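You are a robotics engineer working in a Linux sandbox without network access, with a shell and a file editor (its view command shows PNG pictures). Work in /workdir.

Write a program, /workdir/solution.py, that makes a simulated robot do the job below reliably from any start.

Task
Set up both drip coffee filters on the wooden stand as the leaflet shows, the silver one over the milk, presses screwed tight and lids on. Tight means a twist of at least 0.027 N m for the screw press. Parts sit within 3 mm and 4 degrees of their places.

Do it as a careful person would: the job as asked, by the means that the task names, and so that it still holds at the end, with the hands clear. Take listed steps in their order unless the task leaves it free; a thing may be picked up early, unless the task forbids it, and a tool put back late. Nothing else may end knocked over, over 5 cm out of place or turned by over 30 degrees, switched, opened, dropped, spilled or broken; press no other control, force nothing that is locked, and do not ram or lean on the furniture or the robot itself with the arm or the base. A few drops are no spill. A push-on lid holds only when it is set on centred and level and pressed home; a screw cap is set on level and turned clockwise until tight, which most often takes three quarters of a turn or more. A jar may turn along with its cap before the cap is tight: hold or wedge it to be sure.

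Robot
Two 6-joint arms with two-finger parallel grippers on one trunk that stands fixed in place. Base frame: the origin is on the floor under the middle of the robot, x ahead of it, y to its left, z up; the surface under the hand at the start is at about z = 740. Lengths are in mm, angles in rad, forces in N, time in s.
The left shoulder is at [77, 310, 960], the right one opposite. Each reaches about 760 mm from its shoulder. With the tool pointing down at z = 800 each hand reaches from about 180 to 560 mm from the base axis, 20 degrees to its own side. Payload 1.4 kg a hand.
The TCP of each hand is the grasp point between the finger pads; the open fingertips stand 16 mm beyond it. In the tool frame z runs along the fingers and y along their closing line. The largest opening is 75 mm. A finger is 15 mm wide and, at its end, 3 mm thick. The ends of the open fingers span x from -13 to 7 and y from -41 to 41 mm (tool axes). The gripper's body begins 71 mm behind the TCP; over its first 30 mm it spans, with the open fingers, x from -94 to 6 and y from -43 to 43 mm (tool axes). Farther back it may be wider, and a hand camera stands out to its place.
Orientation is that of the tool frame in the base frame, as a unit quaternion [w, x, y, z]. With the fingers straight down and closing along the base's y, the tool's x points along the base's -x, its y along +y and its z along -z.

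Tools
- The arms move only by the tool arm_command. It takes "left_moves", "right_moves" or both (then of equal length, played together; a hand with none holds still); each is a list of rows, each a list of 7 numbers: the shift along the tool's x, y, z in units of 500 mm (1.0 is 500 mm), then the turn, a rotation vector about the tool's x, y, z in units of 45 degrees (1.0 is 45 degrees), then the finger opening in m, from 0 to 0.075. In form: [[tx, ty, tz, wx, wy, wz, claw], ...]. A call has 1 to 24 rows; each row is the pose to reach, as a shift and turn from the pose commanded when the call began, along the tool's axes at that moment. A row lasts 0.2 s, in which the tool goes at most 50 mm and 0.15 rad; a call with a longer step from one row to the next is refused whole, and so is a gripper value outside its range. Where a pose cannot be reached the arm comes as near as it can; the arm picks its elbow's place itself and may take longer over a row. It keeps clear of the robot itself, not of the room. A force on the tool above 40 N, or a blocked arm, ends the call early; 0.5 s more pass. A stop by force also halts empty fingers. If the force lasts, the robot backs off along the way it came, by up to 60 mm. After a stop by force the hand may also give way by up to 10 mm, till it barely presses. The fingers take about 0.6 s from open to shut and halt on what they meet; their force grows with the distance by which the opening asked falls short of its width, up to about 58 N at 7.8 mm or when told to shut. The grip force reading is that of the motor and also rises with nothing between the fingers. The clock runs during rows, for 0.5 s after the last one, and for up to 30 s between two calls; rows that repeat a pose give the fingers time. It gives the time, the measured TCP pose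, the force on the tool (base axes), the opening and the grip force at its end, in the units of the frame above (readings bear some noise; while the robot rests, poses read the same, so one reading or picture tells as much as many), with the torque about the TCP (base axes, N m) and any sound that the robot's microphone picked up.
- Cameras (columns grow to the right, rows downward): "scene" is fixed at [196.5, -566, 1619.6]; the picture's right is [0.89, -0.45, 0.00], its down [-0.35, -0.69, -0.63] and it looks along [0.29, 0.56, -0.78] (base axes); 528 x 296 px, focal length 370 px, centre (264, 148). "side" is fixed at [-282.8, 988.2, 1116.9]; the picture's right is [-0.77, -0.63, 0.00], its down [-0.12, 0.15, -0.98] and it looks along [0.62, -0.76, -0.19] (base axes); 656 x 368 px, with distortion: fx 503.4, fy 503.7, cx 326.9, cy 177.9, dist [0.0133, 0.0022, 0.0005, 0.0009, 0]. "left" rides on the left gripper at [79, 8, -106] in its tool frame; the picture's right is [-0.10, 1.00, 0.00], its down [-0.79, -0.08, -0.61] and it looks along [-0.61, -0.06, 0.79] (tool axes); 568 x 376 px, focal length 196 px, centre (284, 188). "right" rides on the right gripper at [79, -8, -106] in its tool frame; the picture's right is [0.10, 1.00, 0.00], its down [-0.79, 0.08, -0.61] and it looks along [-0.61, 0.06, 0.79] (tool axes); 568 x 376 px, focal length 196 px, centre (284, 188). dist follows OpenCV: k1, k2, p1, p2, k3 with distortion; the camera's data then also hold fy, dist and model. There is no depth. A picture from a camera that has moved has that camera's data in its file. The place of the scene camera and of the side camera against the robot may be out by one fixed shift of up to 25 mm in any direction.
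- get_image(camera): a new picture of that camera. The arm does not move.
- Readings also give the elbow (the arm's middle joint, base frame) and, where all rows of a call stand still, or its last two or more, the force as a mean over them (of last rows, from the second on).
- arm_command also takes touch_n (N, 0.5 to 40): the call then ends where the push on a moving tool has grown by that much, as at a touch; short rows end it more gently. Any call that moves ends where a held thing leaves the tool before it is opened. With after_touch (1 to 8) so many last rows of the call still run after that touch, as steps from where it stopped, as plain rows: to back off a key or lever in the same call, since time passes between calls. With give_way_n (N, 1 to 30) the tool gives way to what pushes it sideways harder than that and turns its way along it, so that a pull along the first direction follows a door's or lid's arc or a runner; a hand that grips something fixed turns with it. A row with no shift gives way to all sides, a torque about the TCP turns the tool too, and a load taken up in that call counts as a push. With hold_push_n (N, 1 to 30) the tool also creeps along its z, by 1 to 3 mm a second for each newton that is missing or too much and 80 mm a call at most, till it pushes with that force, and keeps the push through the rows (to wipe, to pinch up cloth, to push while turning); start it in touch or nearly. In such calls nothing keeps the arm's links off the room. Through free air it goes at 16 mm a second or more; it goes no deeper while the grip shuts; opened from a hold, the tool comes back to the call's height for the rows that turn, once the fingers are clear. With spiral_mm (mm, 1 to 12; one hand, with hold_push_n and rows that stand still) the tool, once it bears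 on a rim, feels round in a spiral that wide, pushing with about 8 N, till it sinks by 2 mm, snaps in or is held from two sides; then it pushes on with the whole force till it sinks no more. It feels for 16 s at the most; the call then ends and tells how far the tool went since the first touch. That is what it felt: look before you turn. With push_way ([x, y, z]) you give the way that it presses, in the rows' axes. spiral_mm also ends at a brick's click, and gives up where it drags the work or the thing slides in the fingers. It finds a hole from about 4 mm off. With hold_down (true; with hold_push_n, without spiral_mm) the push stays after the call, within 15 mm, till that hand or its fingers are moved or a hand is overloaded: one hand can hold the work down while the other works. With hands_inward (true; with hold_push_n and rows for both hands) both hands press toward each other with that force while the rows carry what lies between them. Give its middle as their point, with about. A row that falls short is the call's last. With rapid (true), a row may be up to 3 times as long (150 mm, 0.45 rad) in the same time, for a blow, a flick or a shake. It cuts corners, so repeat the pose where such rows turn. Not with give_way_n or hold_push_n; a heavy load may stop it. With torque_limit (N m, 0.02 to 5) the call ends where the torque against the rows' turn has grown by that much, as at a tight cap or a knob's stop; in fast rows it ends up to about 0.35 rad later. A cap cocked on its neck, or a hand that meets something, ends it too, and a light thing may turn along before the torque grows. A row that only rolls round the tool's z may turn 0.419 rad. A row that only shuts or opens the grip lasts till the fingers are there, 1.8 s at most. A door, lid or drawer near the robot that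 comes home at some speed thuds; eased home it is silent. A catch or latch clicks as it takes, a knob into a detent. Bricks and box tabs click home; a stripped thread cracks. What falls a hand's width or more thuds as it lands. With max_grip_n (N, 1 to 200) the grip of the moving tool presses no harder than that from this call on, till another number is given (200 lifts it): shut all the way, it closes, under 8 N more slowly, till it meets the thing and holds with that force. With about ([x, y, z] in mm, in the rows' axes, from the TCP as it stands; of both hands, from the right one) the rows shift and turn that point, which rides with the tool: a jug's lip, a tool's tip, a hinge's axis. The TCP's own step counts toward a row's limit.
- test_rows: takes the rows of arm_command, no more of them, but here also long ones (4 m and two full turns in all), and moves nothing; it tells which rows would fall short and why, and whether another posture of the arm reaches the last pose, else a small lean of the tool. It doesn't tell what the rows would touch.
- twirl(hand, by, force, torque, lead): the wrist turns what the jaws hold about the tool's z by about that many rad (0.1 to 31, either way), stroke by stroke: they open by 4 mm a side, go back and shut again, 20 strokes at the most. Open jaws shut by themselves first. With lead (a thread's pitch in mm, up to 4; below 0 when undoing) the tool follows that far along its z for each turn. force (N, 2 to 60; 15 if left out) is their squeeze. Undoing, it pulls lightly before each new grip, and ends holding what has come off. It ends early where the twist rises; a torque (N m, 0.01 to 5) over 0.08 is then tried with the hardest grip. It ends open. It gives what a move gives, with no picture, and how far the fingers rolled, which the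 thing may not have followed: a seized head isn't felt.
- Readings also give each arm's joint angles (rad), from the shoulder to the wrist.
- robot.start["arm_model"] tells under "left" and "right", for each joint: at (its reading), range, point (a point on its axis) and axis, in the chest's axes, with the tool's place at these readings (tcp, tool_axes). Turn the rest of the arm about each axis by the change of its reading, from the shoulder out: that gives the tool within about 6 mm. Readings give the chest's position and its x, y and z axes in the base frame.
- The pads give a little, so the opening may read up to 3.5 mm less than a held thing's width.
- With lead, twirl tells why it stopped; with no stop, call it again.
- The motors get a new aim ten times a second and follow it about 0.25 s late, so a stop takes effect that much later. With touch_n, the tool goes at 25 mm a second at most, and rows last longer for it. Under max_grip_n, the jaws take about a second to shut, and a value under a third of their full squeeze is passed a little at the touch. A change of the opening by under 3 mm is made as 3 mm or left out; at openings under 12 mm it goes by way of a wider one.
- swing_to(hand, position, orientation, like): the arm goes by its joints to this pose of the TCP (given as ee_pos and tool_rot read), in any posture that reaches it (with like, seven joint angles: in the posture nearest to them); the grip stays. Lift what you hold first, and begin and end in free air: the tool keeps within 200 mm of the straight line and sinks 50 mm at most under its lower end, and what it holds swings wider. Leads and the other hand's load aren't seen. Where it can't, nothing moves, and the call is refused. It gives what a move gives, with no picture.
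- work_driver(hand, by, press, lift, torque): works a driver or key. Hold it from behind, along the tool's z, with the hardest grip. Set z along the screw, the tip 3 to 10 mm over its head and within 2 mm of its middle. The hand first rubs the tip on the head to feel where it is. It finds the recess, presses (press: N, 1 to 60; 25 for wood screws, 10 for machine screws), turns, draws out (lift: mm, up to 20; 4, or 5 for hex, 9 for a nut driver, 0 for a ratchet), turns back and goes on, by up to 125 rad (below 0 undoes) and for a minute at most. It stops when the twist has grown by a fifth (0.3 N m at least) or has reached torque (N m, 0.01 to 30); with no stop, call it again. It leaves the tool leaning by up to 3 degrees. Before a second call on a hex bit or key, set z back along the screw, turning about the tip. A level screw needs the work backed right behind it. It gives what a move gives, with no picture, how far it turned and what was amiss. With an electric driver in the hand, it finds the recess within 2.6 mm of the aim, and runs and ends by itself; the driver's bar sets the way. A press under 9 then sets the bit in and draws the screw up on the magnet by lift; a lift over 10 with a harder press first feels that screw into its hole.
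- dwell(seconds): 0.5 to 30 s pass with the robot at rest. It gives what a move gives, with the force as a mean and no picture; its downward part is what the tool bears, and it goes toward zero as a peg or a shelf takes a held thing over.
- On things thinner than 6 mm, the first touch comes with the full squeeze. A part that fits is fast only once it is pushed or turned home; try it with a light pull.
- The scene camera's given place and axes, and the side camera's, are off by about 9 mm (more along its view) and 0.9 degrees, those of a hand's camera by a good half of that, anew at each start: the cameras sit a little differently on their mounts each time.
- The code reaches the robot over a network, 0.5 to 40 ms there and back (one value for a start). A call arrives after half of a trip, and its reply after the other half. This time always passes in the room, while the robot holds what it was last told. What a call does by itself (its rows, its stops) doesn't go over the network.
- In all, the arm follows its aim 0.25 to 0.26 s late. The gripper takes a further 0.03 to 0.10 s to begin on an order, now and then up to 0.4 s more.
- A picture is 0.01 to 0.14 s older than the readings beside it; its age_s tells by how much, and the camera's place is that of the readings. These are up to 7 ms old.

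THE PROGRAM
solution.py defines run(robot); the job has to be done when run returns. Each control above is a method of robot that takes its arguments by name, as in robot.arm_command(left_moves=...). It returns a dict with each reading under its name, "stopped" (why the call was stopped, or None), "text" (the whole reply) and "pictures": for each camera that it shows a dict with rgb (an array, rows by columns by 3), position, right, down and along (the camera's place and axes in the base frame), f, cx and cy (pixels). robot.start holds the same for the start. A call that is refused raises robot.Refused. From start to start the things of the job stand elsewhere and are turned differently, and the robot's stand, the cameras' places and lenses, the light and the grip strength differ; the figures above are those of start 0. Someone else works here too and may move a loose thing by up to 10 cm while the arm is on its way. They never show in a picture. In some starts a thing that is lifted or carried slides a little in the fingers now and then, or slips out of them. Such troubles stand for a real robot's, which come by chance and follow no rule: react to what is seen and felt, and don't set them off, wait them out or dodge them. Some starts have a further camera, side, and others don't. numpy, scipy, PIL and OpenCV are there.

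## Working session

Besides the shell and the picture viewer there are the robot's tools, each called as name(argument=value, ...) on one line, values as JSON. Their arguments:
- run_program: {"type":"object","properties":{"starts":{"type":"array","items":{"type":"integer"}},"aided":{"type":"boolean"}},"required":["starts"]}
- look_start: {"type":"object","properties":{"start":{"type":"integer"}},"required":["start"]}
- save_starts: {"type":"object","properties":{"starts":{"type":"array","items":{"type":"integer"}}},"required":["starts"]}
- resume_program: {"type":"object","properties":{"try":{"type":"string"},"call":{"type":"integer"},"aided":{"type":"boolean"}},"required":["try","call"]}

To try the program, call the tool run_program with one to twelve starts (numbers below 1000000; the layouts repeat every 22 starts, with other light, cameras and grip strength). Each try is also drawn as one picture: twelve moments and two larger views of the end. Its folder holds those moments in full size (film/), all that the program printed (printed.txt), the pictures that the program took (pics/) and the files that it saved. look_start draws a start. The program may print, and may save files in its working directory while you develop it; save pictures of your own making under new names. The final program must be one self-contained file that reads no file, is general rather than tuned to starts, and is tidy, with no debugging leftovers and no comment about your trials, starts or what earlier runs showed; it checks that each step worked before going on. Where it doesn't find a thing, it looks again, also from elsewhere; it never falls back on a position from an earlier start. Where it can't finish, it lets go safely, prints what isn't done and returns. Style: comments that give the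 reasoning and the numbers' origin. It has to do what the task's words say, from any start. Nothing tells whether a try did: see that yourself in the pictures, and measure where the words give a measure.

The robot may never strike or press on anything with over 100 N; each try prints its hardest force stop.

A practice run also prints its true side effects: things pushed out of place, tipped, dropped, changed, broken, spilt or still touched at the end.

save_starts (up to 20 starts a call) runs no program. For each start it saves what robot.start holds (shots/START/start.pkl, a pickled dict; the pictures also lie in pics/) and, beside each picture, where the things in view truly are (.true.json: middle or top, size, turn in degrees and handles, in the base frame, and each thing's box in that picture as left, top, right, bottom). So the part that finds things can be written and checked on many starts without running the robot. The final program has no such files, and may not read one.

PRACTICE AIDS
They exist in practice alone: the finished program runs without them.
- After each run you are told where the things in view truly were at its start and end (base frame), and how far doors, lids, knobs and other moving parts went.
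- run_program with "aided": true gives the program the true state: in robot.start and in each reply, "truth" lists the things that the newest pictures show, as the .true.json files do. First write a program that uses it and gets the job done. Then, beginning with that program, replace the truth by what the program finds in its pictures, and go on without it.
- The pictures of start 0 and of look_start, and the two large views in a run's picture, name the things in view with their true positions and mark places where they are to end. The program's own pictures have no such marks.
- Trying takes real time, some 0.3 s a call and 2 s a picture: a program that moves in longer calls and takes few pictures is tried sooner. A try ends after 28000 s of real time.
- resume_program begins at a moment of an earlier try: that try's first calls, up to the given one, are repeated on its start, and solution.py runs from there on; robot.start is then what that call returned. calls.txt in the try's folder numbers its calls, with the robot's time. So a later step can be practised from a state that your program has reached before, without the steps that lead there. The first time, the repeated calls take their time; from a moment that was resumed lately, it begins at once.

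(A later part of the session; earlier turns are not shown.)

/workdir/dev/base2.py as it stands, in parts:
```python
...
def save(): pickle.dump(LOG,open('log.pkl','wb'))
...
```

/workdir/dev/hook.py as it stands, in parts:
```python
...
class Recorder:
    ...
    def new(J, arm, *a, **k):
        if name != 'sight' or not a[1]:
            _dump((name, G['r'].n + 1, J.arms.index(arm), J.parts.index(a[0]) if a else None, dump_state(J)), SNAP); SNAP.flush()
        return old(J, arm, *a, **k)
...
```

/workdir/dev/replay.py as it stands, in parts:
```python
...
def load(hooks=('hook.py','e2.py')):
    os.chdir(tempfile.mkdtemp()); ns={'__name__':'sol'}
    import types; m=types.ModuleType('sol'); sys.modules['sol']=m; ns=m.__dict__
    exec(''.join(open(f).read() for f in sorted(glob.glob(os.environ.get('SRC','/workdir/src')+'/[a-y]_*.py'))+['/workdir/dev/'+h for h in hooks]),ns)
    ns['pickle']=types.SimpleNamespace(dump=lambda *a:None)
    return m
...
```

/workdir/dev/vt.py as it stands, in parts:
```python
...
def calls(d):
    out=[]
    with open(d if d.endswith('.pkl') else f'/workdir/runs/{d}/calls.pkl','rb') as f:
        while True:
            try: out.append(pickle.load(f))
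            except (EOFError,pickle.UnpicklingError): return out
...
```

run_program(starts=[70,77,73,76,78,58,53], aided=true)

```text
start 70: the program ran to its end; ended at 1213 s after 595 calls; force stops 0; side effects: ph glass1 broken; picture: runs/036_start70/film.png
truly, at the start (base frame, mm): wooden coffee stand middle [558.0, -4.0, 750.0], turned 56.0 degrees; glass of condensed milk middle [576.0, 218.0, 789.0], turned 36.0 degrees; silver filter saucer middle [497.0, -247.0, 756.0], turned -90.0 degrees; silver filter chamber middle [647.0, 398.0, 774.0], turned -90.0 degrees; silver filter lid middle [454.0, 416.0, 760.0], turned -38.0 degrees; empty coffee tumbler middle [714.0, -213.0, 786.0], turned 147.0 degrees; red filter saucer middle [440.0, 213.0, 756.0], turned -112.0 degrees; red filter chamber middle [707.0, -378.0, 772.0], turned -117.0 degrees; red filter lid middle [453.0, -356.0, 760.0], turned 67.0 degrees; screw press middle [442.0, 298.0, 764.0], turned 97.0 degrees; screw press middle [561.0, -397.0, 764.0], turned 91.0 degrees; coffee glass board middle [558.0, 303.0, 744.0], turned -94.0 degrees; yellow t-shirt middle [594.0, -570.0, 777.0], its own corners (two of the hem, then the upper outer ends) [[590.0, -491.0, 746.0], [598.0, -563.0, 746.0], [496.0, -619.0, 746.0], [671.0, -516.0, 746.0]], the middle of its top edge [571.0, -654.0, 750.0], 21% lying open; blue washing trug middle [585.0, -567.0, 782.0], turned 180.0 degrees; drip filter board middle [572.0, -312.0, 744.0], turned -90.0 degrees
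truly, at the end (base frame, mm): wooden coffee stand middle [558.0, -4.0, 750.0], turned 56.0 degrees; glass of condensed milk middle [592.0, 47.0, 792.0], turned 20.0 degrees; silver filter saucer middle [497.0, -247.0, 756.0], turned -90.0 degrees; silver filter chamber middle [647.0, 398.0, 774.0], turned -90.0 degrees; silver filter lid middle [454.0, 416.0, 760.0], turned -38.0 degrees; empty coffee tumbler middle [-4344.0, -11098.0, -59990.0], turned 103.0 degrees; red filter saucer middle [440.0, 213.0, 756.0], turned -112.0 degrees; red filter chamber middle [707.0, -378.0, 772.0], turned -117.0 degrees; red filter lid middle [453.0, -356.0, 760.0], turned 67.0 degrees; screw press middle [442.0, 298.0, 764.0], turned 97.0 degrees; screw press middle [561.0, -397.0, 764.0], turned 92.0 degrees; blue washing trug middle [585.0, -567.0, 782.0], turned 180.0 degrees; yellow t-shirt middle [594.0, -570.0, 777.0], its own corners (two of the hem, then the upper outer ends) [[590.0, -491.0, 746.0], [598.0, -563.0, 746.0], [496.0, -619.0, 746.0], [671.0, -516.0, 746.0]], the middle of its top edge [571.0, -654.0, 750.0], 21% lying open; drip filter board middle [572.0, -312.0, 744.0], turned -90.0 degrees; coffee glass board middle [558.0, 303.0, 744.0], turned -94.0 degrees
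Setback: the right arm was stopped: stopped in row 8 (right hand): the held thing left the tool; the commanded pose is now the measured one.
Setback: no hand can bring the red filter's glass to its seat.
Setback: no hand can bring the red filter's glass to its seat.
Setback: no hand can bring the red filter's glass to its seat.
Setback: no hand can bring the red filter's glass to its seat.
Setback: no hand can bring the red filter's glass to its seat.
Setback: no hand can bring the red filter's glass to its seat.
Setback: no hand can bring the red filter's glass to its seat.
Setback: no hand can bring the red filter's glass to its seat.
Setback: no hand can bring the red filter's glass to its seat.
Setback: no hand can bring the red filter's glass to its seat.
todo ["red filter's glass", "silver filter's saucer", "red filter's saucer", "silver filter's chamber", "red filter's chamber", "silver filter's lid", "red filter's lid"]

start 77: the program ran to its end; ended at 1014 s after 625 calls; force stops 0; side effects: none; picture: runs/036_start77/film.png
truly, at the start (base frame, mm): wooden coffee stand middle [495.0, -15.0, 750.0], turned -158.0 degrees; glass of condensed milk middle [585.0, 174.0, 789.0], turned 22.0 degrees; silver filter saucer middle [525.0, -184.0, 756.0], turned 17.0 degrees; silver filter chamber middle [549.0, 387.0, 774.0], turned 14.0 degrees; silver filter lid middle [651.0, 429.0, 760.0], turned 117.0 degrees; empty coffee tumbler middle [711.0, -191.0, 787.0], turned 50.0 degrees; red filter saucer middle [462.0, 184.0, 756.0], turned -135.0 degrees; red filter chamber middle [695.0, -399.0, 774.0], turned -17.0 degrees; red filter lid middle [491.0, -331.0, 760.0], turned 175.0 degrees; screw press middle [476.0, 419.0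, 764.0], turned 85.0 degrees; screw press middle [564.0, -278.0, 764.0], turned -63.0 degrees; coffee glass board middle [556.0, 298.0, 744.0], turned -87.0 degrees; yellow t-shirt middle [594.0, -570.0, 777.0], its own corners (two of the hem, then the upper outer ends) [[590.0, -491.0, 746.0], [598.0, -563.0, 746.0], [496.0, -619.0, 746.0], [671.0, -516.0, 746.0]], the middle of its top edge [571.0, -654.0, 750.0], 21% lying open; blue washing trug middle [585.0, -567.0, 782.0], turned 180.0 degrees; drip filter board middle [572.0, -312.0, 744.0], turned -90.0 degrees
truly, at the end (base frame, mm): wooden coffee stand middle [495.0, -15.0, 750.0], turned -158.0 degrees; glass of condensed milk middle [550.0, 8.0, 792.0], turned 5.0 degrees; silver filter saucer middle [549.0, 7.0, 835.0], turned 38.0 degrees; silver filter chamber middle [549.0, 6.0, 861.0], turned -27.0 degrees; silver filter lid middle [548.0, 5.0, 894.0], turned 71.0 degrees; empty coffee tumbler middle [440.0, -38.0, 792.0], turned 82.0 degrees; red filter saucer middle [439.0, -39.0, 835.0], turned -164.0 degrees; red filter chamber middle [438.0, -38.0, 861.0], turned 46.0 degrees; red filter lid middle [437.0, -38.0, 894.0], turned -143.0 degrees; screw press middle [476.0, 419.0, 764.0], turned 85.0 degrees; screw press middle [564.0, -278.0, 764.0], turned -63.0 degrees; coffee glass board middle [556.0, 298.0, 744.0], turned -87.0 degrees; blue washing trug middle [585.0, -567.0, 782.0], turned 180.0 degrees; yellow t-shirt middle [594.0, -570.0, 777.0], its own corners (two of the hem, then the upper outer ends) [[590.0, -491.0, 746.0], [598.0, -563.0, 746.0], [496.0, -619.0, 746.0], [671.0, -516.0, 746.0]], the middle of its top edge [571.0, -654.0, 750.0], 21% lying open; drip filter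 board middle [572.0, -312.0, 744.0], turned -90.0 degrees
todo []

start 73: the program ran to its end; ended at 780 s after 498 calls; force stops 0; side effects: none; picture: runs/036_start73/film.png
truly, at the start (base frame, mm): wooden coffee stand middle [462.0, 29.0, 750.0], turned 15.0 degrees; glass of condensed milk middle [653.0, 175.0, 789.0], turned -87.0 degrees; silver filter saucer middle [509.0, -185.0, 756.0], turned 128.0 degrees; silver filter chamber middle [554.0, 179.0, 774.0], turned -179.0 degrees; silver filter lid middle [530.0, 346.0, 760.0], turned 24.0 degrees; empty coffee tumbler middle [622.0, -223.0, 789.0], turned -173.0 degrees; red filter saucer middle [457.0, 221.0, 756.0], turned 67.0 degrees; red filter chamber middle [653.0, -335.0, 774.0], turned -60.0 degrees; red filter lid middle [513.0, -401.0, 760.0], turned 84.0 degrees; screw press middle [440.0, 410.0, 763.0], turned 47.0 degrees; screw press middle [504.0, -310.0, 764.0], turned -48.0 degrees; coffee glass board middle [560.0, 272.0, 744.0], turned -90.0 degrees; blue washing trug middle [585.0, -567.0, 782.0], turned 180.0 degrees; yellow t-shirt middle [594.0, -570.0, 777.0], its own corners (two of the hem, then the upper outer ends) [[590.0, -491.0, 746.0], [598.0, -563.0, 746.0], [496.0, -619.0, 746.0], [671.0, -516.0, 746.0]], the middle of its top edge [571.0, -654.0, 750.0], 21% lying open; drip filter board middle [572.0, -312.0, 744.0], turned -90.0 degrees
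truly, at the end (base frame, mm): wooden coffee stand middle [462.0, 29.0, 750.0], turned 15.0 degrees; glass of condensed milk middle [520.0, 46.0, 792.0], turned -105.0 degrees; silver filter saucer middle [518.0, 46.0, 835.0], turned 150.0 degrees; silver filter chamber middle [519.0, 45.0, 861.0], turned 165.0 degrees; silver filter lid middle [519.0, 45.0, 894.0], turned -11.0 degrees; empty coffee tumbler middle [405.0, 14.0, 792.0], turned -138.0 degrees; red filter saucer middle [403.0, 15.0, 835.0], turned 35.0 degrees; red filter chamber middle [404.0, 14.0, 861.0], turned -15.0 degrees; red filter lid middle [404.0, 14.0, 894.0], turned 138.0 degrees; screw press middle [440.0, 410.0, 763.0], turned 47.0 degrees; screw press middle [504.0, -310.0, 764.0], turned -48.0 degrees; blue washing trug middle [585.0, -567.0, 782.0], turned 180.0 degrees; yellow t-shirt middle [594.0, -570.0, 777.0], its own corners (two of the hem, then the upper outer ends) [[590.0, -491.0, 746.0], [598.0, -563.0, 746.0], [496.0, -619.0, 746.0], [671.0, -516.0, 746.0]], the middle of its top edge [571.0, -654.0, 750.0], 21% lying open; drip filter board middle [572.0, -312.0, 744.0], turned -90.0 degrees; coffee glass board middle [560.0, 272.0, 744.0], turned -90.0 degrees
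Setback: the red filter's saucer isn't where it was.
todo []

start 76: the program ran to its end; ended at 714 s after 459 calls; force stops 0; side effects: none; picture: runs/036_start76/film.png
truly, at the start (base frame, mm): wooden coffee stand middle [509.0, -72.0, 750.0], turned -149.0 degrees; glass of condensed milk middle [678.0, 179.0, 789.0], turned -28.0 degrees; silver filter saucer middle [451.0, -299.0, 756.0], turned -176.0 degrees; silver filter chamber middle [567.0, 138.0, 774.0], turned 151.0 degrees; silver filter lid middle [463.0, 288.0, 760.0], turned -106.0 degrees; empty coffee tumbler middle [623.0, -324.0, 789.0], turned 130.0 degrees; red filter saucer middle [515.0, 388.0, 754.0], turned 9.0 degrees; red filter chamber middle [603.0, -435.0, 774.0], turned -91.0 degrees; red filter lid middle [473.0, -391.0, 760.0], turned -79.0 degrees; screw press middle [471.0, 183.0, 764.0], turned -66.0 degrees; screw press middle [574.0, -235.0, 764.0], turned -88.0 degrees; coffee glass board middle [572.0, 250.0, 744.0], turned -90.0 degrees; drip filter board middle [572.0, -362.0, 744.0], turned -90.0 degrees; yellow t-shirt middle [594.0, -620.0, 777.0], its own corners (two of the hem, then the upper outer ends) [[590.0, -541.0, 746.0], [598.0, -613.0, 746.0], [496.0, -669.0, 746.0], [671.0, -566.0, 746.0]], the middle of its top edge [571.0, -704.0, 750.0], 21% lying open; blue washing trug middle [585.0, -617.0, 782.0], turned 180.0 degrees
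truly, at the end (base frame, mm): wooden coffee stand middle [509.0, -72.0, 750.0], turned -149.0 degrees; glass of condensed milk middle [562.0, -42.0, 792.0], turned -51.0 degrees; silver filter saucer middle [560.0, -42.0, 835.0], turned -146.0 degrees; silver filter chamber middle [560.0, -41.0, 861.0], turned 137.0 degrees; silver filter lid middle [559.0, -42.0, 894.0], turned -134.0 degrees; empty coffee tumbler middle [459.0, -102.0, 792.0], turned 160.0 degrees; red filter saucer middle [457.0, -101.0, 835.0], turned -44.0 degrees; red filter chamber middle [456.0, -101.0, 861.0], turned -49.0 degrees; red filter lid middle [455.0, -101.0, 894.0], turned -39.0 degrees; screw press middle [471.0, 183.0, 764.0], turned -66.0 degrees; screw press middle [574.0, -235.0, 764.0], turned -88.0 degrees; drip filter board middle [572.0, -362.0, 744.0], turned -90.0 degrees; blue washing trug middle [585.0, -617.0, 782.0], turned 180.0 degrees; yellow t-shirt middle [594.0, -620.0, 777.0], its own corners (two of the hem, then the upper outer ends) [[590.0, -541.0, 746.0], [598.0, -613.0, 746.0], [496.0, -669.0, 746.0], [671.0, -566.0, 746.0]], the middle of its top edge [571.0, -704.0, 750.0], 21% lying open; coffee glass board middle [572.0, 250.0, 744.0], turned -90.0 degrees
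todo []

start 78: the program ran to its end; ended at 927 s after 596 calls; force stops 0; side effects: none; picture: runs/036_start78/film.png
truly, at the start (base frame, mm): wooden coffee stand middle [527.0, -26.0, 750.0], turned 156.0 degrees; glass of condensed milk middle [633.0, 173.0, 789.0], turned 143.0 degrees; silver filter saucer middle [523.0, -211.0, 756.0], turned 78.0 degrees; silver filter chamber middle [637.0, 298.0, 774.0], turned 173.0 degrees; silver filter lid middle [520.0, 397.0, 760.0], turned 26.0 degrees; empty coffee tumbler middle [709.0, -298.0, 787.0], turned 145.0 degrees; red filter saucer middle [478.0, 181.0, 756.0], turned -78.0 degrees; red filter chamber middle [603.0, -401.0, 774.0], turned 161.0 degrees; red filter lid middle [451.0, -384.0, 760.0], turned 91.0 degrees; screw press middle [462.0, 297.0, 764.0], turned -127.0 degrees; screw press middle [504.0, -310.0, 764.0], turned -142.0 degrees; coffee glass board middle [556.0, 290.0, 744.0], turned -98.0 degrees; blue washing trug middle [585.0, -567.0, 782.0], turned 180.0 degrees; yellow t-shirt middle [594.0, -570.0, 777.0], its own corners (two of the hem, then the upper outer ends) [[590.0, -491.0, 746.0], [598.0, -563.0, 746.0], [496.0, -619.0, 746.0], [671.0, -516.0, 746.0]], the middle of its top edge [571.0, -654.0, 750.0], 21% lying open; drip filter board middle [572.0, -312.0, 744.0], turned -90.0 degrees
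truly, at the end (base frame, mm): wooden coffee stand middle [527.0, -26.0, 750.0], turned 156.0 degrees; glass of condensed milk middle [474.0, -2.0, 792.0], turned 119.0 degrees; silver filter saucer middle [473.0, -1.0, 835.0], turned 104.0 degrees; silver filter chamber middle [472.0, -1.0, 861.0], turned 137.0 degrees; silver filter lid middle [472.0, -1.0, 894.0], turned -22.0 degrees; empty coffee tumbler middle [583.0, -50.0, 792.0], turned 171.0 degrees; red filter saucer middle [581.0, -49.0, 835.0], turned -99.0 degrees; red filter chamber middle [580.0, -49.0, 861.0], turned -110.0 degrees; red filter lid middle [580.0, -49.0, 894.0], turned 132.0 degrees; screw press middle [462.0, 297.0, 764.0], turned -127.0 degrees; screw press middle [504.0, -310.0, 764.0], turned -142.0 degrees; coffee glass board middle [556.0, 290.0, 744.0], turned -98.0 degrees; blue washing trug middle [585.0, -567.0, 782.0], turned 180.0 degrees; yellow t-shirt middle [594.0, -570.0, 777.0], its own corners (two of the hem, then the upper outer ends) [[590.0, -491.0, 746.0], [598.0, -563.0, 746.0], [496.0, -619.0, 746.0], [671.0, -516.0, 746.0]], the middle of its top edge [571.0, -654.0, 750.0], 21% lying open; drip filter board middle [572.0, -312.0, 744.0], turned -90.0 degrees
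todo []

start 58: the program ran to its end; ended at 835 s after 546 calls; force stops 0; side effects: none; picture: runs/036_start58/film.png
truly, at the start (base frame, mm): wooden coffee stand middle [530.0, 25.0, 750.0], turned -77.0 degrees; glass of condensed milk middle [582.0, 203.0, 789.0], turned -111.0 degrees; silver filter saucer middle [437.0, -218.0, 754.0], turned -37.0 degrees; silver filter chamber middle [654.0, 408.0, 774.0], turned -44.0 degrees; silver filter lid middle [557.0, 432.0, 760.0], turned 137.0 degrees; empty coffee tumbler middle [583.0, -229.0, 789.0], turned 41.0 degrees; red filter saucer middle [525.0, 318.0, 756.0], turned -52.0 degrees; red filter chamber middle [658.0, -331.0, 774.0], turned -44.0 degrees; red filter lid middle [468.0, -360.0, 760.0], turned 121.0 degrees; screw press middle [631.0, 311.0, 764.0], turned 50.0 degrees; screw press middle [565.0, -390.0, 764.0], turned 170.0 degrees; blue washing trug middle [585.0, -567.0, 782.0], turned 180.0 degrees; yellow t-shirt middle [594.0, -570.0, 777.0], its own corners (two of the hem, then the upper outer ends) [[590.0, -491.0, 746.0], [598.0, -563.0, 746.0], [496.0, -619.0, 746.0], [671.0, -516.0, 746.0]], the middle of its top edge [571.0, -654.0, 750.0], 21% lying open; drip filter board middle [572.0, -312.0, 744.0], turned -90.0 degrees; coffee glass board middle [564.0, 314.0, 744.0], turned -91.0 degrees
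truly, at the end (base frame, mm): wooden coffee stand middle [530.0, 25.0, 750.0], turned -77.0 degrees; glass of condensed milk middle [517.0, 83.0, 792.0], turned -126.0 degrees; silver filter saucer middle [518.0, 82.0, 835.0], turned -58.0 degrees; silver filter chamber middle [517.0, 81.0, 861.0], turned -79.0 degrees; silver filter lid middle [518.0, 80.0, 894.0], turned 100.0 degrees; empty coffee tumbler middle [543.0, -34.0, 792.0], turned 62.0 degrees; red filter saucer middle [542.0, -35.0, 835.0], turned -87.0 degrees; red filter chamber middle [541.0, -34.0, 861.0], turned -12.0 degrees; red filter lid middle [542.0, -35.0, 894.0], turned 159.0 degrees; screw press middle [631.0, 311.0, 764.0], turned 50.0 degrees; screw press middle [565.0, -390.0, 764.0], turned 170.0 degrees; coffee glass board middle [564.0, 314.0, 744.0], turned -91.0 degrees; drip coffee leaflet middle [818.0, 191.0, 873.0], turned -90.0 degrees; drip filter board middle [572.0, -312.0, 744.0], turned -90.0 degrees
Setback: the silver filter's chamber isn't where it was.
Stopped('the right arm was stopped: stopped in row 1 (right hand): the held thing left the tool; the commanded pose is now the measured one')

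start 53: the program ran to its end; ended at 977 s after 624 calls; force stops 0; side effects: none; picture: runs/036_start53/film.png
truly, at the start (base frame, mm): wooden coffee stand middle [488.0, 7.0, 750.0], turned 168.0 degrees; glass of condensed milk middle [651.0, 180.0, 789.0], turned 138.0 degrees; silver filter saucer middle [468.0, -173.0, 756.0], turned 50.0 degrees; silver filter chamber middle [665.0, 295.0, 774.0], turned 165.0 degrees; silver filter lid middle [500.0, 358.0, 760.0], turned -57.0 degrees; empty coffee tumbler middle [558.0, -366.0, 789.0], turned -112.0 degrees; red filter saucer middle [478.0, 224.0, 756.0], turned -48.0 degrees; red filter chamber middle [676.0, -361.0, 774.0], turned 132.0 degrees; red filter lid middle [452.0, -327.0, 760.0], turned 87.0 degrees; screw press middle [615.0, 389.0, 764.0], turned -154.0 degrees; screw press middle [582.0, -281.0, 764.0], turned 180.0 degrees; blue washing trug middle [585.0, -567.0, 782.0], turned 180.0 degrees; yellow t-shirt middle [594.0, -570.0, 777.0], its own corners (two of the hem, then the upper outer ends) [[590.0, -491.0, 746.0], [598.0, -563.0, 746.0], [496.0, -619.0, 746.0], [671.0, -516.0, 746.0]], the middle of its top edge [571.0, -654.0, 750.0], 21% lying open; drip filter board middle [560.0, -282.0, 744.0], turned -89.0 degrees; coffee glass board middle [569.0, 277.0, 744.0], turned -87.0 degrees
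truly, at the end (base frame, mm): wooden coffee stand middle [488.0, 7.0, 750.0], turned 168.0 degrees; glass of condensed milk middle [430.0, 19.0, 792.0], turned 112.0 degrees; silver filter saucer middle [429.0, 19.0, 835.0], turned 74.0 degrees; silver filter chamber middle [428.0, 19.0, 861.0], turned 128.0 degrees; silver filter lid middle [428.0, 19.0, 894.0], turned -101.0 degrees; empty coffee tumbler middle [548.0, -5.0, 792.0], turned -71.0 degrees; red filter saucer middle [547.0, -5.0, 835.0], turned -71.0 degrees; red filter chamber middle [546.0, -5.0, 861.0], turned 171.0 degrees; red filter lid middle [545.0, -6.0, 894.0], turned 124.0 degrees; screw press middle [615.0, 389.0, 764.0], turned -154.0 degrees; screw press middle [582.0, -281.0, 764.0], turned 180.0 degrees; blue washing trug middle [585.0, -567.0, 782.0], turned 180.0 degrees; yellow t-shirt middle [594.0, -570.0, 777.0], its own corners (two of the hem, then the upper outer ends) [[590.0, -491.0, 746.0], [598.0, -563.0, 746.0], [496.0, -619.0, 746.0], [671.0, -516.0, 746.0]], the middle of its top edge [571.0, -654.0, 750.0], 21% lying open; drip filter board middle [560.0, -282.0, 744.0], turned -89.0 degrees; coffee glass board middle [569.0, 277.0, 744.0], turned -87.0 degrees
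Setback: the red filter's saucer isn't where it was.
todo []
```

```bash
cd /workdir; for s in 77 73 76; do echo == $s; grep -h "centre\|jaws\|PUSH" runs/036_start$s/log.txt | awk '{if($3=="jaws"){j=$0;n++}else{if(j)print "      ",n"x",substr(j,index(j,"jaws"));j="";n=0;print}}' | cut -c1-150; done
```

```text
== 77
234 362s centre 1 lid [-1.   2.5] ch [-1.2  2.7] max 2.9 true [-3.6  2.5] [-2.6  2.5] a0.85/0.79
       1x jaws right [ 1.4 -3.2] -3.4 0.0 [-0.38, 0.93] -18.5
248 385s centre 1 lid [1.1 0.7] ch [-0.  -0.2] max 1.3 true [-1.6  0.5] [-1.6 -0.5] a0.83/0.74
277 428s centre -1 lid [3.2 0.1] ch [-0.5 -3. ] max 3.2 true [ 1.6 -0.5] [ 2.6 -1.5] a0.87/0.61
       2x jaws right [-3.1  0.7] 3.1 -0.5 [-0.96, 0.27] -19.2
294 458s centre -1 lid [-0.3  0.8] ch [-0.5 -3.7] max 3.7 true [-1.4  0.5] [-0.4 -0.5] a0.87/0.53
       3x jaws right [ 0.4 -0.1] -0.4 0.4 [-0.96, 0.27] -19.3
313 489s centre -1 lid [-0.6  0.9] ch [-0.7 -3.8] max 3.9 true [-1.4  0.5] [-0.4  0.5] a0.87/0.52
       1x jaws right [ 0.8 -0.1] -0.8 0.2 [-1.0, 0.1] -19.1
328 519s centre -1 lid [-0.5  0.8] ch [-0.8 -3.6] max 3.7 true [-1.4  0.5] [-0.4  0.5] a0.86/0.55
       3x jaws right [ 0.6 -0.1] -0.6 0.7 [-1.0, 0.1] -19.2
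347 551s centre -1 lid [-0.4  0.6] ch [-1.1 -3.9] max 4.0 true [-1.4  0.5] [-0.4  0.5] a0.87/0.55
       1x jaws right [0.6 0.1] -0.6 0.6 [-1.0, -0.08] -19.0
362 581s centre -1 lid [-0.1  0.7] ch [-0.9 -3.9] max 4.0 true [-1.4  0.5] [-0.4  0.5] a0.87/0.54
       2x jaws right [0.2 0. ] -0.2 -0.5 [-1.0, -0.08] -19.0
379 612s centre -1 lid [-1.   0.4] ch [-0.7 -3.5] max 3.5 true [-2.4  0.5] [-0.4 -0.5] a0.87/0.47
       1x jaws left [1.2 0.3] 1.2 0.1 [0.95, 0.32] -18.8
393 636s centre -1 lid [-0.2  0.5] ch [ 1.  -0.2] max 1.0 true [-1.4  0.5] [-0.4 -0.5] a0.87/0.67
397 640s PUSH
       1x jaws right [-3.9  1.9] 4.4 0.2 [-0.88, 0.47] -17.8
411 664s centre 1 lid [-0.5  1.7] ch [-4.  -1.7] max 4.4 true [-2.6  1.5] [-2.6  0.5] a0.84/0.57
       3x jaws right [ 1.2 -1.4] -1.8 -0.5 [-0.67, 0.74] -18.5
430 695s centre 1 lid [-0.4  1.2] ch [-4.6 -0.8] max 4.6 true [-2.6  1.5] [-2.6  0.5] a0.85/0.64
       3x jaws right [ 1.1 -1.1] -1.6 0.6 [-0.67, 0.74] -18.4
449 726s centre 1 lid [0.2 0.1] ch [-4.2 -1.2] max 4.4 true [-2.6 -0.5] [-2.6  0.5] a0.84/0.64
       2x jaws left [0.5 0.1] 0.5 -0.7 [0.94, 0.33] -16.1
465 752s centre 1 lid [0.5 0.7] ch [-3.8 -0.7] max 3.9 true [-1.6  0.5] [-2.6  0.5] a0.84/0.57
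       1x jaws right [ 0.2 -0.6] -0.6 0.0 [-0.21, 0.98] -17.9
479 774s centre 1 lid [0.4 1. ] ch [-3.9 -1.3] max 4.1 true [-1.6  0.5] [-2.6  0.5] a0.84/0.62
       1x jaws right [ 0.3 -0.8] -0.8 0.7 [-0.53, 0.85] -17.9
494 803s centre 1 lid [0.8 0.1] ch [-3.9 -1.3] max 4.1 true [-1.6 -0.5] [-2.6  0.5] a0.83/0.66
       2x jaws right [-0.1  0.1] 0.1 -0.1 [-0.53, 0.85] -18.6
511 834s centre 1 lid [0.6 1.6] ch [-4.  -1.1] max 4.2 true [-1.6  1.5] [-2.6  0.5] a0.85/0.65
       1x jaws right [ 0.1 -1.4] -1.4 -0.1 [-0.21, 0.98] -18.0
526 862s centre 1 lid [ 1.8 -0.3] ch [-2.7 -1.4] max 3.1 true [-0.6 -0.5] [-1.6 -0.5] a0.83/0.65
       6x jaws right [-1.2  0.6] 1.3 0.1 [-0.88, 0.47] -17.8
546 887s PUSH
       1x jaws left [2.  2.9] 3.5 0.5 [0.66, 0.75] -19.5
561 916s centre -1 lid [1.8 1.5] ch [0.8 1.2] max 2.4 true [0.6 1.5] [-0.4  0.5] a0.87/0.77
       2x jaws left [-2.2 -2.1] -3.1 0.1 [0.66, 0.75] -19.5
578 945s centre -1 lid [-0.2 -1.3] ch [ 0.  -0.1] max 1.3 true [-1.4 -1.5] [-1.4 -0.5] a0.86/0.75
578 945s PUSH
       6x jaws left [-4.3 -7.3] -8.4 -0.9 [0.51, 0.86] -18.7
604 981s centre 1 lid [-0.1 -1.5] ch [-0.2 -0.8] max 1.5 true [-2.6 -2.5] [-1.6 -1.5] a0.84/0.80
604 981s PUSH
       4x jaws right [-4.1 -0. ] 4.1 0.5 [-0.99, 0.1] -18.9
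624 1009s centre -1 lid [-0.9  0. ] ch [-0.4 -0.3] max 0.9 true [-2.4 -0.5] [-1.4 -0.5] a0.86/0.71
== 73
305 468s centre 1 lid [ 2.9 -1.6] ch [ 2.  -0.9] max 3.3 true [ 1.  -1.5] [ 1.  -0.5] a0.89/0.83
       3x jaws right [-3.6  2. ] 4.1 0.3 [-0.84, 0.54] -18.2
323 493s centre 1 lid [1.1 0.9] ch [1.  0.9] max 1.4 true [-1.   1.5] [0.  1.5] a0.88/0.81
352 537s centre -1 lid [1.4 1.4] ch [2.  2.1] max 2.9 true [1.  0.5] [2.  1.5] a0.87/0.84
       1x jaws left [-1.9 -1.9] -2.7 0.6 [0.64, 0.77] -19.9
366 557s centre -1 lid [-0.9 -1.6] ch [1.1 1.9] max 2.2 true [-2.  -2.5] [-1.  -1.5] a0.89/0.60
       1x jaws left [0.5 0.9] 1.1 -0.2 [0.51, 0.86] -19.8
381 585s centre -1 lid [-1.1 -1.4] ch [0.9 0.4] max 1.8 true [-2.  -1.5] [-1.  -1.5] a0.89/0.64
385 589s PUSH
       2x jaws left [ 1.  -5.1] -5.2 0.5 [-0.19, 0.98] -18.3
402 620s centre 1 lid [ 1.9 -1.8] ch [ 1.3 -0.8] max 2.6 true [ 0.  -1.5] [ 0.  -0.5] a0.88/0.82
       1x jaws right [-2.5  2.2] 3.3 0.5 [-0.73, 0.68] -18.8
416 643s centre 1 lid [ 0.8 -0.4] ch [ 1.3 -1.2] max 1.8 true [-1.  -0.5] [ 0.  -0.5] a0.88/0.83
416 643s PUSH
       2x jaws left [-2.9 -2.7] -3.9 0.5 [0.65, 0.76] -19.8
432 666s centre -1 lid [ 0.  -1.4] ch [-0.3 -0.7] max 1.4 true [-1.  -1.5] [-1.  -1.5] a0.88/0.85
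432 666s PUSH
       2x jaws right [ 1.1 -3.7] -3.8 -0.2 [-0.46, 0.89] -18.2
448 690s centre 1 lid [ 1.5 -1. ] ch [ 1.3 -1.1] max 1.8 true [ 0.  -0.5] [ 0.  -0.5] a0.89/0.85
       1x jaws right [-2.1  1.5] 2.5 0.1 [-0.73, 0.68] -18.5
463 718s centre 1 lid [0.8 0.5] ch [0.  0.1] max 1.0 true [-1.   0.5] [-1.   0.5] a0.88/0.81
463 718s PUSH
       3x jaws right [ 4.  -0.7] -4.0 0.4 [-0.99, 0.13] -19.3
482 749s centre -1 lid [ 4.8 -1.6] ch [ 1.2 -2.3] max 5.0 true [ 4.  -1.5] [ 3.  -1.5] a0.88/0.60
       1x jaws right [-5.1  2.2] 5.6 0.7 [-0.89, 0.47] -19.6
497 776s centre -1 lid [1.1 0.6] ch [-0.1 -1.5] max 1.5 true [-0.   0.5] [-0.   0.5] a0.88/0.60
== 76
211 307s centre 1 lid [1.9 0.3] ch [ 2.  -0.4] max 2.0 true [0.6 0.1] [ 1.6 -0.9] a0.85/0.82
       3x jaws right [-2.7 -0.1] 2.6 -0.6 [-0.97, 0.23] -15.6
229 334s centre 1 lid [0.1 0.9] ch [0.2 0.2] max 0.9 true [-1.4  1.1] [-0.4  0.1] a0.85/0.79
271 388s centre -1 lid [3.8 1.8] ch [ 1.4 -0. ] max 4.2 true [2.4 2.9] [2.4 1.9] a0.86/0.66
       3x jaws right [-4.4 -1.8] 4.7 0.4 [-0.96, -0.28] -18.4
290 422s centre -1 lid [-1.4  0.2] ch [ 1.5 -0.3] max 1.5 true [-2.6  0.9] [-1.6  0.9] a0.81/0.70
295 433s PUSH
       2x jaws left [3.7 1. ] 3.6 -0.3 [0.82, 0.58] -14.1
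312 463s centre 1 lid [3.3 2. ] ch [1.9 1.1] max 3.8 true [1.6 2.1] [1.6 1.1] a0.86/0.80
       2x jaws left [-3.9 -2.4] -4.6 -0.5 [0.81, 0.58] -17.1
329 493s centre 1 lid [ 1.6 -0.8] ch [ 0.4 -0. ] max 1.8 true [-0.4 -0.9] [-0.4  0.1] a0.87/0.80
       2x jaws right [-1.6  0.8] 1.8 0.0 [-0.84, 0.55] -18.2
345 517s centre 1 lid [-0.1  0.7] ch [0.2 0.1] max 0.8 true [-1.4  0.1] [-0.4  0.1] a0.84/0.79
345 517s PUSH
       2x jaws right [ 4.9 -1.9] -5.3 -0.4 [-0.91, 0.4] -19.3
362 547s centre -1 lid [ 1.6 -1.5] ch [ 1.7 -0.8] max 2.2 true [ 0.4 -1.1] [ 1.4 -0.1] a0.88/0.73
       2x jaws right [-2.3  1.8] 2.9 -0.3 [-0.83, 0.56] -19.4
379 577s centre -1 lid [-1.2  0.8] ch [ 1.4 -0.1] max 1.5 true [-2.6  1.9] [-1.6  1.9] a0.81/0.75
379 577s PUSH
       1x jaws left [1.8 3.4] 3.9 -0.4 [0.42, 0.91] -18.1
393 600s centre 1 lid [3.9 2.5] ch [0.1 0.8] max 4.6 true [1.6 2.1] [1.6 2.1] a0.88/0.67
       4x jaws left [-3.9 -2.5] -4.5 -0.2 [0.7, 0.71] -17.3
414 633s centre 1 lid [ 0.2 -0.5] ch [ 0.2 -0. ] max 0.5 true [-1.4 -0.9] [-0.4  0.1] a0.85/0.81
414 633s PUSH
       1x jaws right [ 1.  -5.3] -5.4 -0.5 [-0.28, 0.96] -19.6
428 654s centre -1 lid [ 1.4 -2.6] ch [ 0.9 -1.2] max 3.0 true [-0.6 -2.1] [ 0.4 -1.1] a0.87/0.72
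       1x jaws right [-1.9  3.2] 3.7 -0.5 [-0.43, 0.9] -19.9
443 681s centre -1 lid [-0.8  1.7] ch [ 0.8 -0.8] max 1.9 true [-2.6  2.9] [-1.6  1.9] a0.85/0.61
       1x jaws right [ 0.6 -1.4] -1.5 -0.4 [-0.44, 0.9] -19.9
458 709s centre -1 lid [-1.3  1. ] ch [0.5 0.7] max 1.7 true [-2.6  1.9] [-1.6  1.9] a0.82/0.71
```

```bash
cd /workdir; tail -32 runs/036_start58/log.txt | grep -v "^ \|^$" | cut -c1-170 | tail -12; echo; grep -n -m1 SETBACK runs/036_start70/log.txt; awk '{print} /SETBACK/{exit}' runs/036_start70/log.txt | tail -12 | cut -c1-190
```

```text
521 799s route -29 1
525 805s jaws left [ 0.  -0.4] -0.4 0.8 [-0.08, 1.0] -19.2
527 807s jaws left [ 0.  -0.4] -0.4 -0.5 [-0.08, 1.0] -19.2
532 814s route -13 1
534 816s route -24 1
535 820s route -33 1
537 824s centre 1 lid [1.2 0.2] ch [-3.3 -1.4] max 3.5 true [ 0.5 -0.5] [-0.5 -0.5] a0.87/0.60
537 824s route -32 1
541 830s jaws right [-0.5  0.1] 0.5 1.5 [-0.94, 0.34] -17.1
543 831s jaws right [-0.5  0.1] 0.5 0.5 [-0.94, 0.34] -17.1
546 835s FAIL Traceback (most recent call last):
<run_path>.Stopped: the right arm was stopped: stopped in row 1 (right hand): the held thing left the tool; the commanded pose is now the measured one

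38:77 135s SETBACK the right arm was stopped: stopped in row 8 (right hand): the held thing left the tool; the commanded pose is now the measured one
65 112s spot 20 None
65 112s spot 7.5 (array([390.,   0., 740.]), array([0., 0., 1.]))
65 112s route -33 1
66 120s route -16 1
68 124s sight a0.68 [ 0.3 -0.4  3. ] t13/14 trim [-0.4  2.3  0.5  0.3 -0.2 -0.6]
70 126s sight a0.58 [-0.2 -0.6  3.4] t13/14 trim [-0.4  2.7  0.2  1.1  0.9 -0.4]
72 127s sight a0.68 [ 0.3 -0.6  3.3] t12/14 trim [ 0.1  2.5 -4.2  7.9  1.7 -3.3]
72 127s grasp miss [1.5 0.7 4. ]
74 130s width 55.6 17.9
76 132s hold a0.54 pad(ahead,side,h) [ 0.7  0.4 62.2] tilt 65.1 -0.4 [ 0.7 -0.2  3.8] t12/13
76 132s route 0 1
77 135s SETBACK the right arm was stopped: stopped in row 8 (right hand): the held thing left the tool; the commanded pose is now the measured one
```

```bash
cd /workdir; cat > /tmp/v.py <<'E'
import sys,pickle; sys.path.insert(0,'/workdir/dev')
import numpy as np
from PIL import Image
f=open('/workdir/runs/036_start70/calls.pkl','rb'); C=[pickle.load(f) for _ in range(112)]
for i in range(72,112):
    n,k,r=C[i]
    t=[t for t in r.get('truth',[]) if 'tumbler' in t['name']]
    if i<84 or t: print(i,n,k.get('camera',''),r.get('time_s'),r.get('right_ee_pos'),r.get('right_grip_width'),r.get('stopped') and 'STOP',t and (t[0]['centre'],t[0]['tilt']), 'thud' if 'thud' in r.get('text','') else '')
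print(C[77][2]['text'][:700])
E
python /tmp/v.py | cut -c1-220 | head -50; ls runs/036_start70/film; python - <<'E'
from PIL import Image
import glob
F=sorted(glob.glob('/workdir/runs/036_start70/film/*.png'))[2:5]; P=sorted(glob.glob('/workdir/runs/036_start70/pics/0[78]*right.png'))
ims=[Image.open(f).convert('RGB').resize((560,350)) for f in F+P[-3:]]; W=Image.new('RGB',(1680,700))
for i,c in enumerate(ims): W.paste(c,(i%3*560,i//3*350))
W.save('/workdir/pics/a.png'); print(F,P[-3:])
E
```

```text
72 get_image right None None None None ([714.0, -213.0, 786.0], 14) 
73 arm_command  128.3 [714.3, -209.4, 811.5] 70.0 None ([714.0, -213.0, 786.0], 14) 
74 arm_command  130.1 [713.1, -209.0, 809.6] 55.6 None ([714.0, -212.0, 786.0], 13) 
75 arm_command  132.5 [714.9, -211.5, 831.4] 55.6 None ([715.0, -213.0, 807.0], 13) 
76 get_image right None None None None ([715.0, -213.0, 807.0], 13) 
77 arm_command  135.2 [670.1, -175.0, 865.9] 37.4 STOP ([861.0, -205.0, 768.0], 90) 
78 arm_command  136.2 [670.3, -176.8, 865.4] 22.4 None ([-4344.0, -11098.0, -59990.0], 75) 
79 arm_command  137.2 [670.2, -176.4, 865.5] 47.6 None ([-4344.0, -11098.0, -59990.0], 75) 
80 arm_command  139.5 [648.6, -185.8, 906.3] 47.6 None ([-4344.0, -11098.0, -59990.0], 75) 
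81 arm_command  143.5 [276.3, -444.2, 960.9] 47.6 None ([-4344.0, -11098.0, -59990.0], 75) 
82 swing_to  144.2 [276.3, -444.3, 961.2] 47.6 None ([-4344.0, -11098.0, -59990.0], 75) 
83 arm_command  146.6 [276.3, -444.4, 961.3] 47.6 None ([-4344.0, -11098.0, -59990.0], 75) 
84 get_image left None None None None ([-4344.0, -11098.0, -59990.0], 75) 
85 arm_command  149.2 [276.4, -444.3, 961.6] 47.6 None ([-4344.0, -11098.0, -59990.0], 75) 
86 get_image left None None None None ([-4344.0, -11098.0, -59990.0], 75) 
87 arm_command  151.2 [276.5, -444.4, 961.7] 47.6 None ([-4344.0, -11098.0, -59990.0], 75) 
88 get_image left None None None None ([-4344.0, -11098.0, -59990.0], 75) 
89 arm_command  153.4 [276.5, -444.5, 961.8] 47.6 None ([-4344.0, -11098.0, -59990.0], 75) 
90 get_image left None None None None ([-4344.0, -11098.0, -59990.0], 75) 
91 arm_command  155.4 [276.6, -444.5, 961.9] 47.6 None ([-4344.0, -11098.0, -59990.0], 75) 
92 get_image left None None None None ([-4344.0, -11098.0, -59990.0], 75) 
93 arm_command  157.6 [276.6, -444.6, 962.0] 47.6 None ([-4344.0, -11098.0, -59990.0], 75) 
94 get_image left None None None None ([-4344.0, -11098.0, -59990.0], 75) 
95 arm_command  160.0 [276.7, -444.6, 962.1] 47.6 None ([-4344.0, -11098.0, -59990.0], 75) 
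96 get_image left None None None None ([-4344.0, -11098.0, -59990.0], 75) 
97 arm_command  163.0 [276.8, -444.9, 962.1] 47.6 None ([-4344.0, -11098.0, -59990.0], 75) 
98 get_image left None None None None ([-4344.0, -11098.0, -59990.0], 75) 
99 arm_command  165.8 [276.8, -445.0, 962.2] 47.6 None ([-4344.0, -11098.0, -59990.0], 75) 
100 get_image left None None None None ([-4344.0, -11098.0, -59990.0], 75) 
101 arm_command  169.4 [276.9, -445.0, 962.4] 47.6 None ([-4344.0, -11098.0, -59990.0], 75) 
102 get_image left None None None None ([-4344.0, -11098.0, -59990.0], 75) 
103 arm_command  173.2 [276.9, -445.1, 962.5] 47.6 None ([-4344.0, -11098.0, -59990.0], 75) 
104 swing_to  173.9 [277.0, -444.4, 961.4] 47.6 None ([-4344.0, -11098.0, -59990.0], 75) 
105 arm_command  176.3 [407.0, -323.7, 953.8] 74.5 None ([-4344.0, -11098.0, -59990.0], 75) 
106 get_image right None None None None ([-4344.0, -11098.0, -59990.0], 75) 
107 arm_command  178.9 [387.7, -523.4, 946.7] 74.5 None ([-4344.0, -11098.0, -59990.0], 75) 
108 get_image right None None None None ([-4344.0, -11098.0, -59990.0], 75) 
109 arm_command  180.9 [446.1, -410.0, 916.4] 74.5 None ([-4344.0, -11098.0, -59990.0], 75) 
110 get_image right None None None None ([-4344.0, -11098.0, -59990.0], 75) 
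111 arm_command  183.1 [509.4, -310.7, 915.7] 74.5 None ([-4344.0, -11098.0, -59990.0], 75) 
time_s: 135.2
left_ee_pos: [268.4, 461.0, 961.5]
left_tool_rot: [0.085, 0.002, 0.996, 0.039]
left_contact_force: [-0.7, 0.0, -0.6]
left_wrist_torque: [-0.02, -0.03, 0.01]
left_grip_width: 69.6
left_gripper_force: 0.1
left_joint angles: [-0.585, -0.065, 0.0, 1.948, 1.073, 1.541, -0.586]
left_elbow: [62.0, 302.0, 1223.0]
right_ee_pos: [670.1, -175.0, 865.9]
00_0s.png
01_27s.png
02_91s.png
03_120s.png
04_151s.png
05_242s.png
06_302s.png
07_481s.png
08_625s.png
09_821s.png
10_1135s.png
11_1213s.png
['/workdir/runs/036_start70/film/02_91s.png', '/workdir/runs/036_start70/film/03_120s.png', '/workdir/runs/036_start70/film/04_151s.png'] ['/workdir/runs/036_start70/pics/082_right.png', '/workdir/runs/036_start70/pics/084_right.png', '/workdir/runs/036_start70/pics/087_right.png']
```

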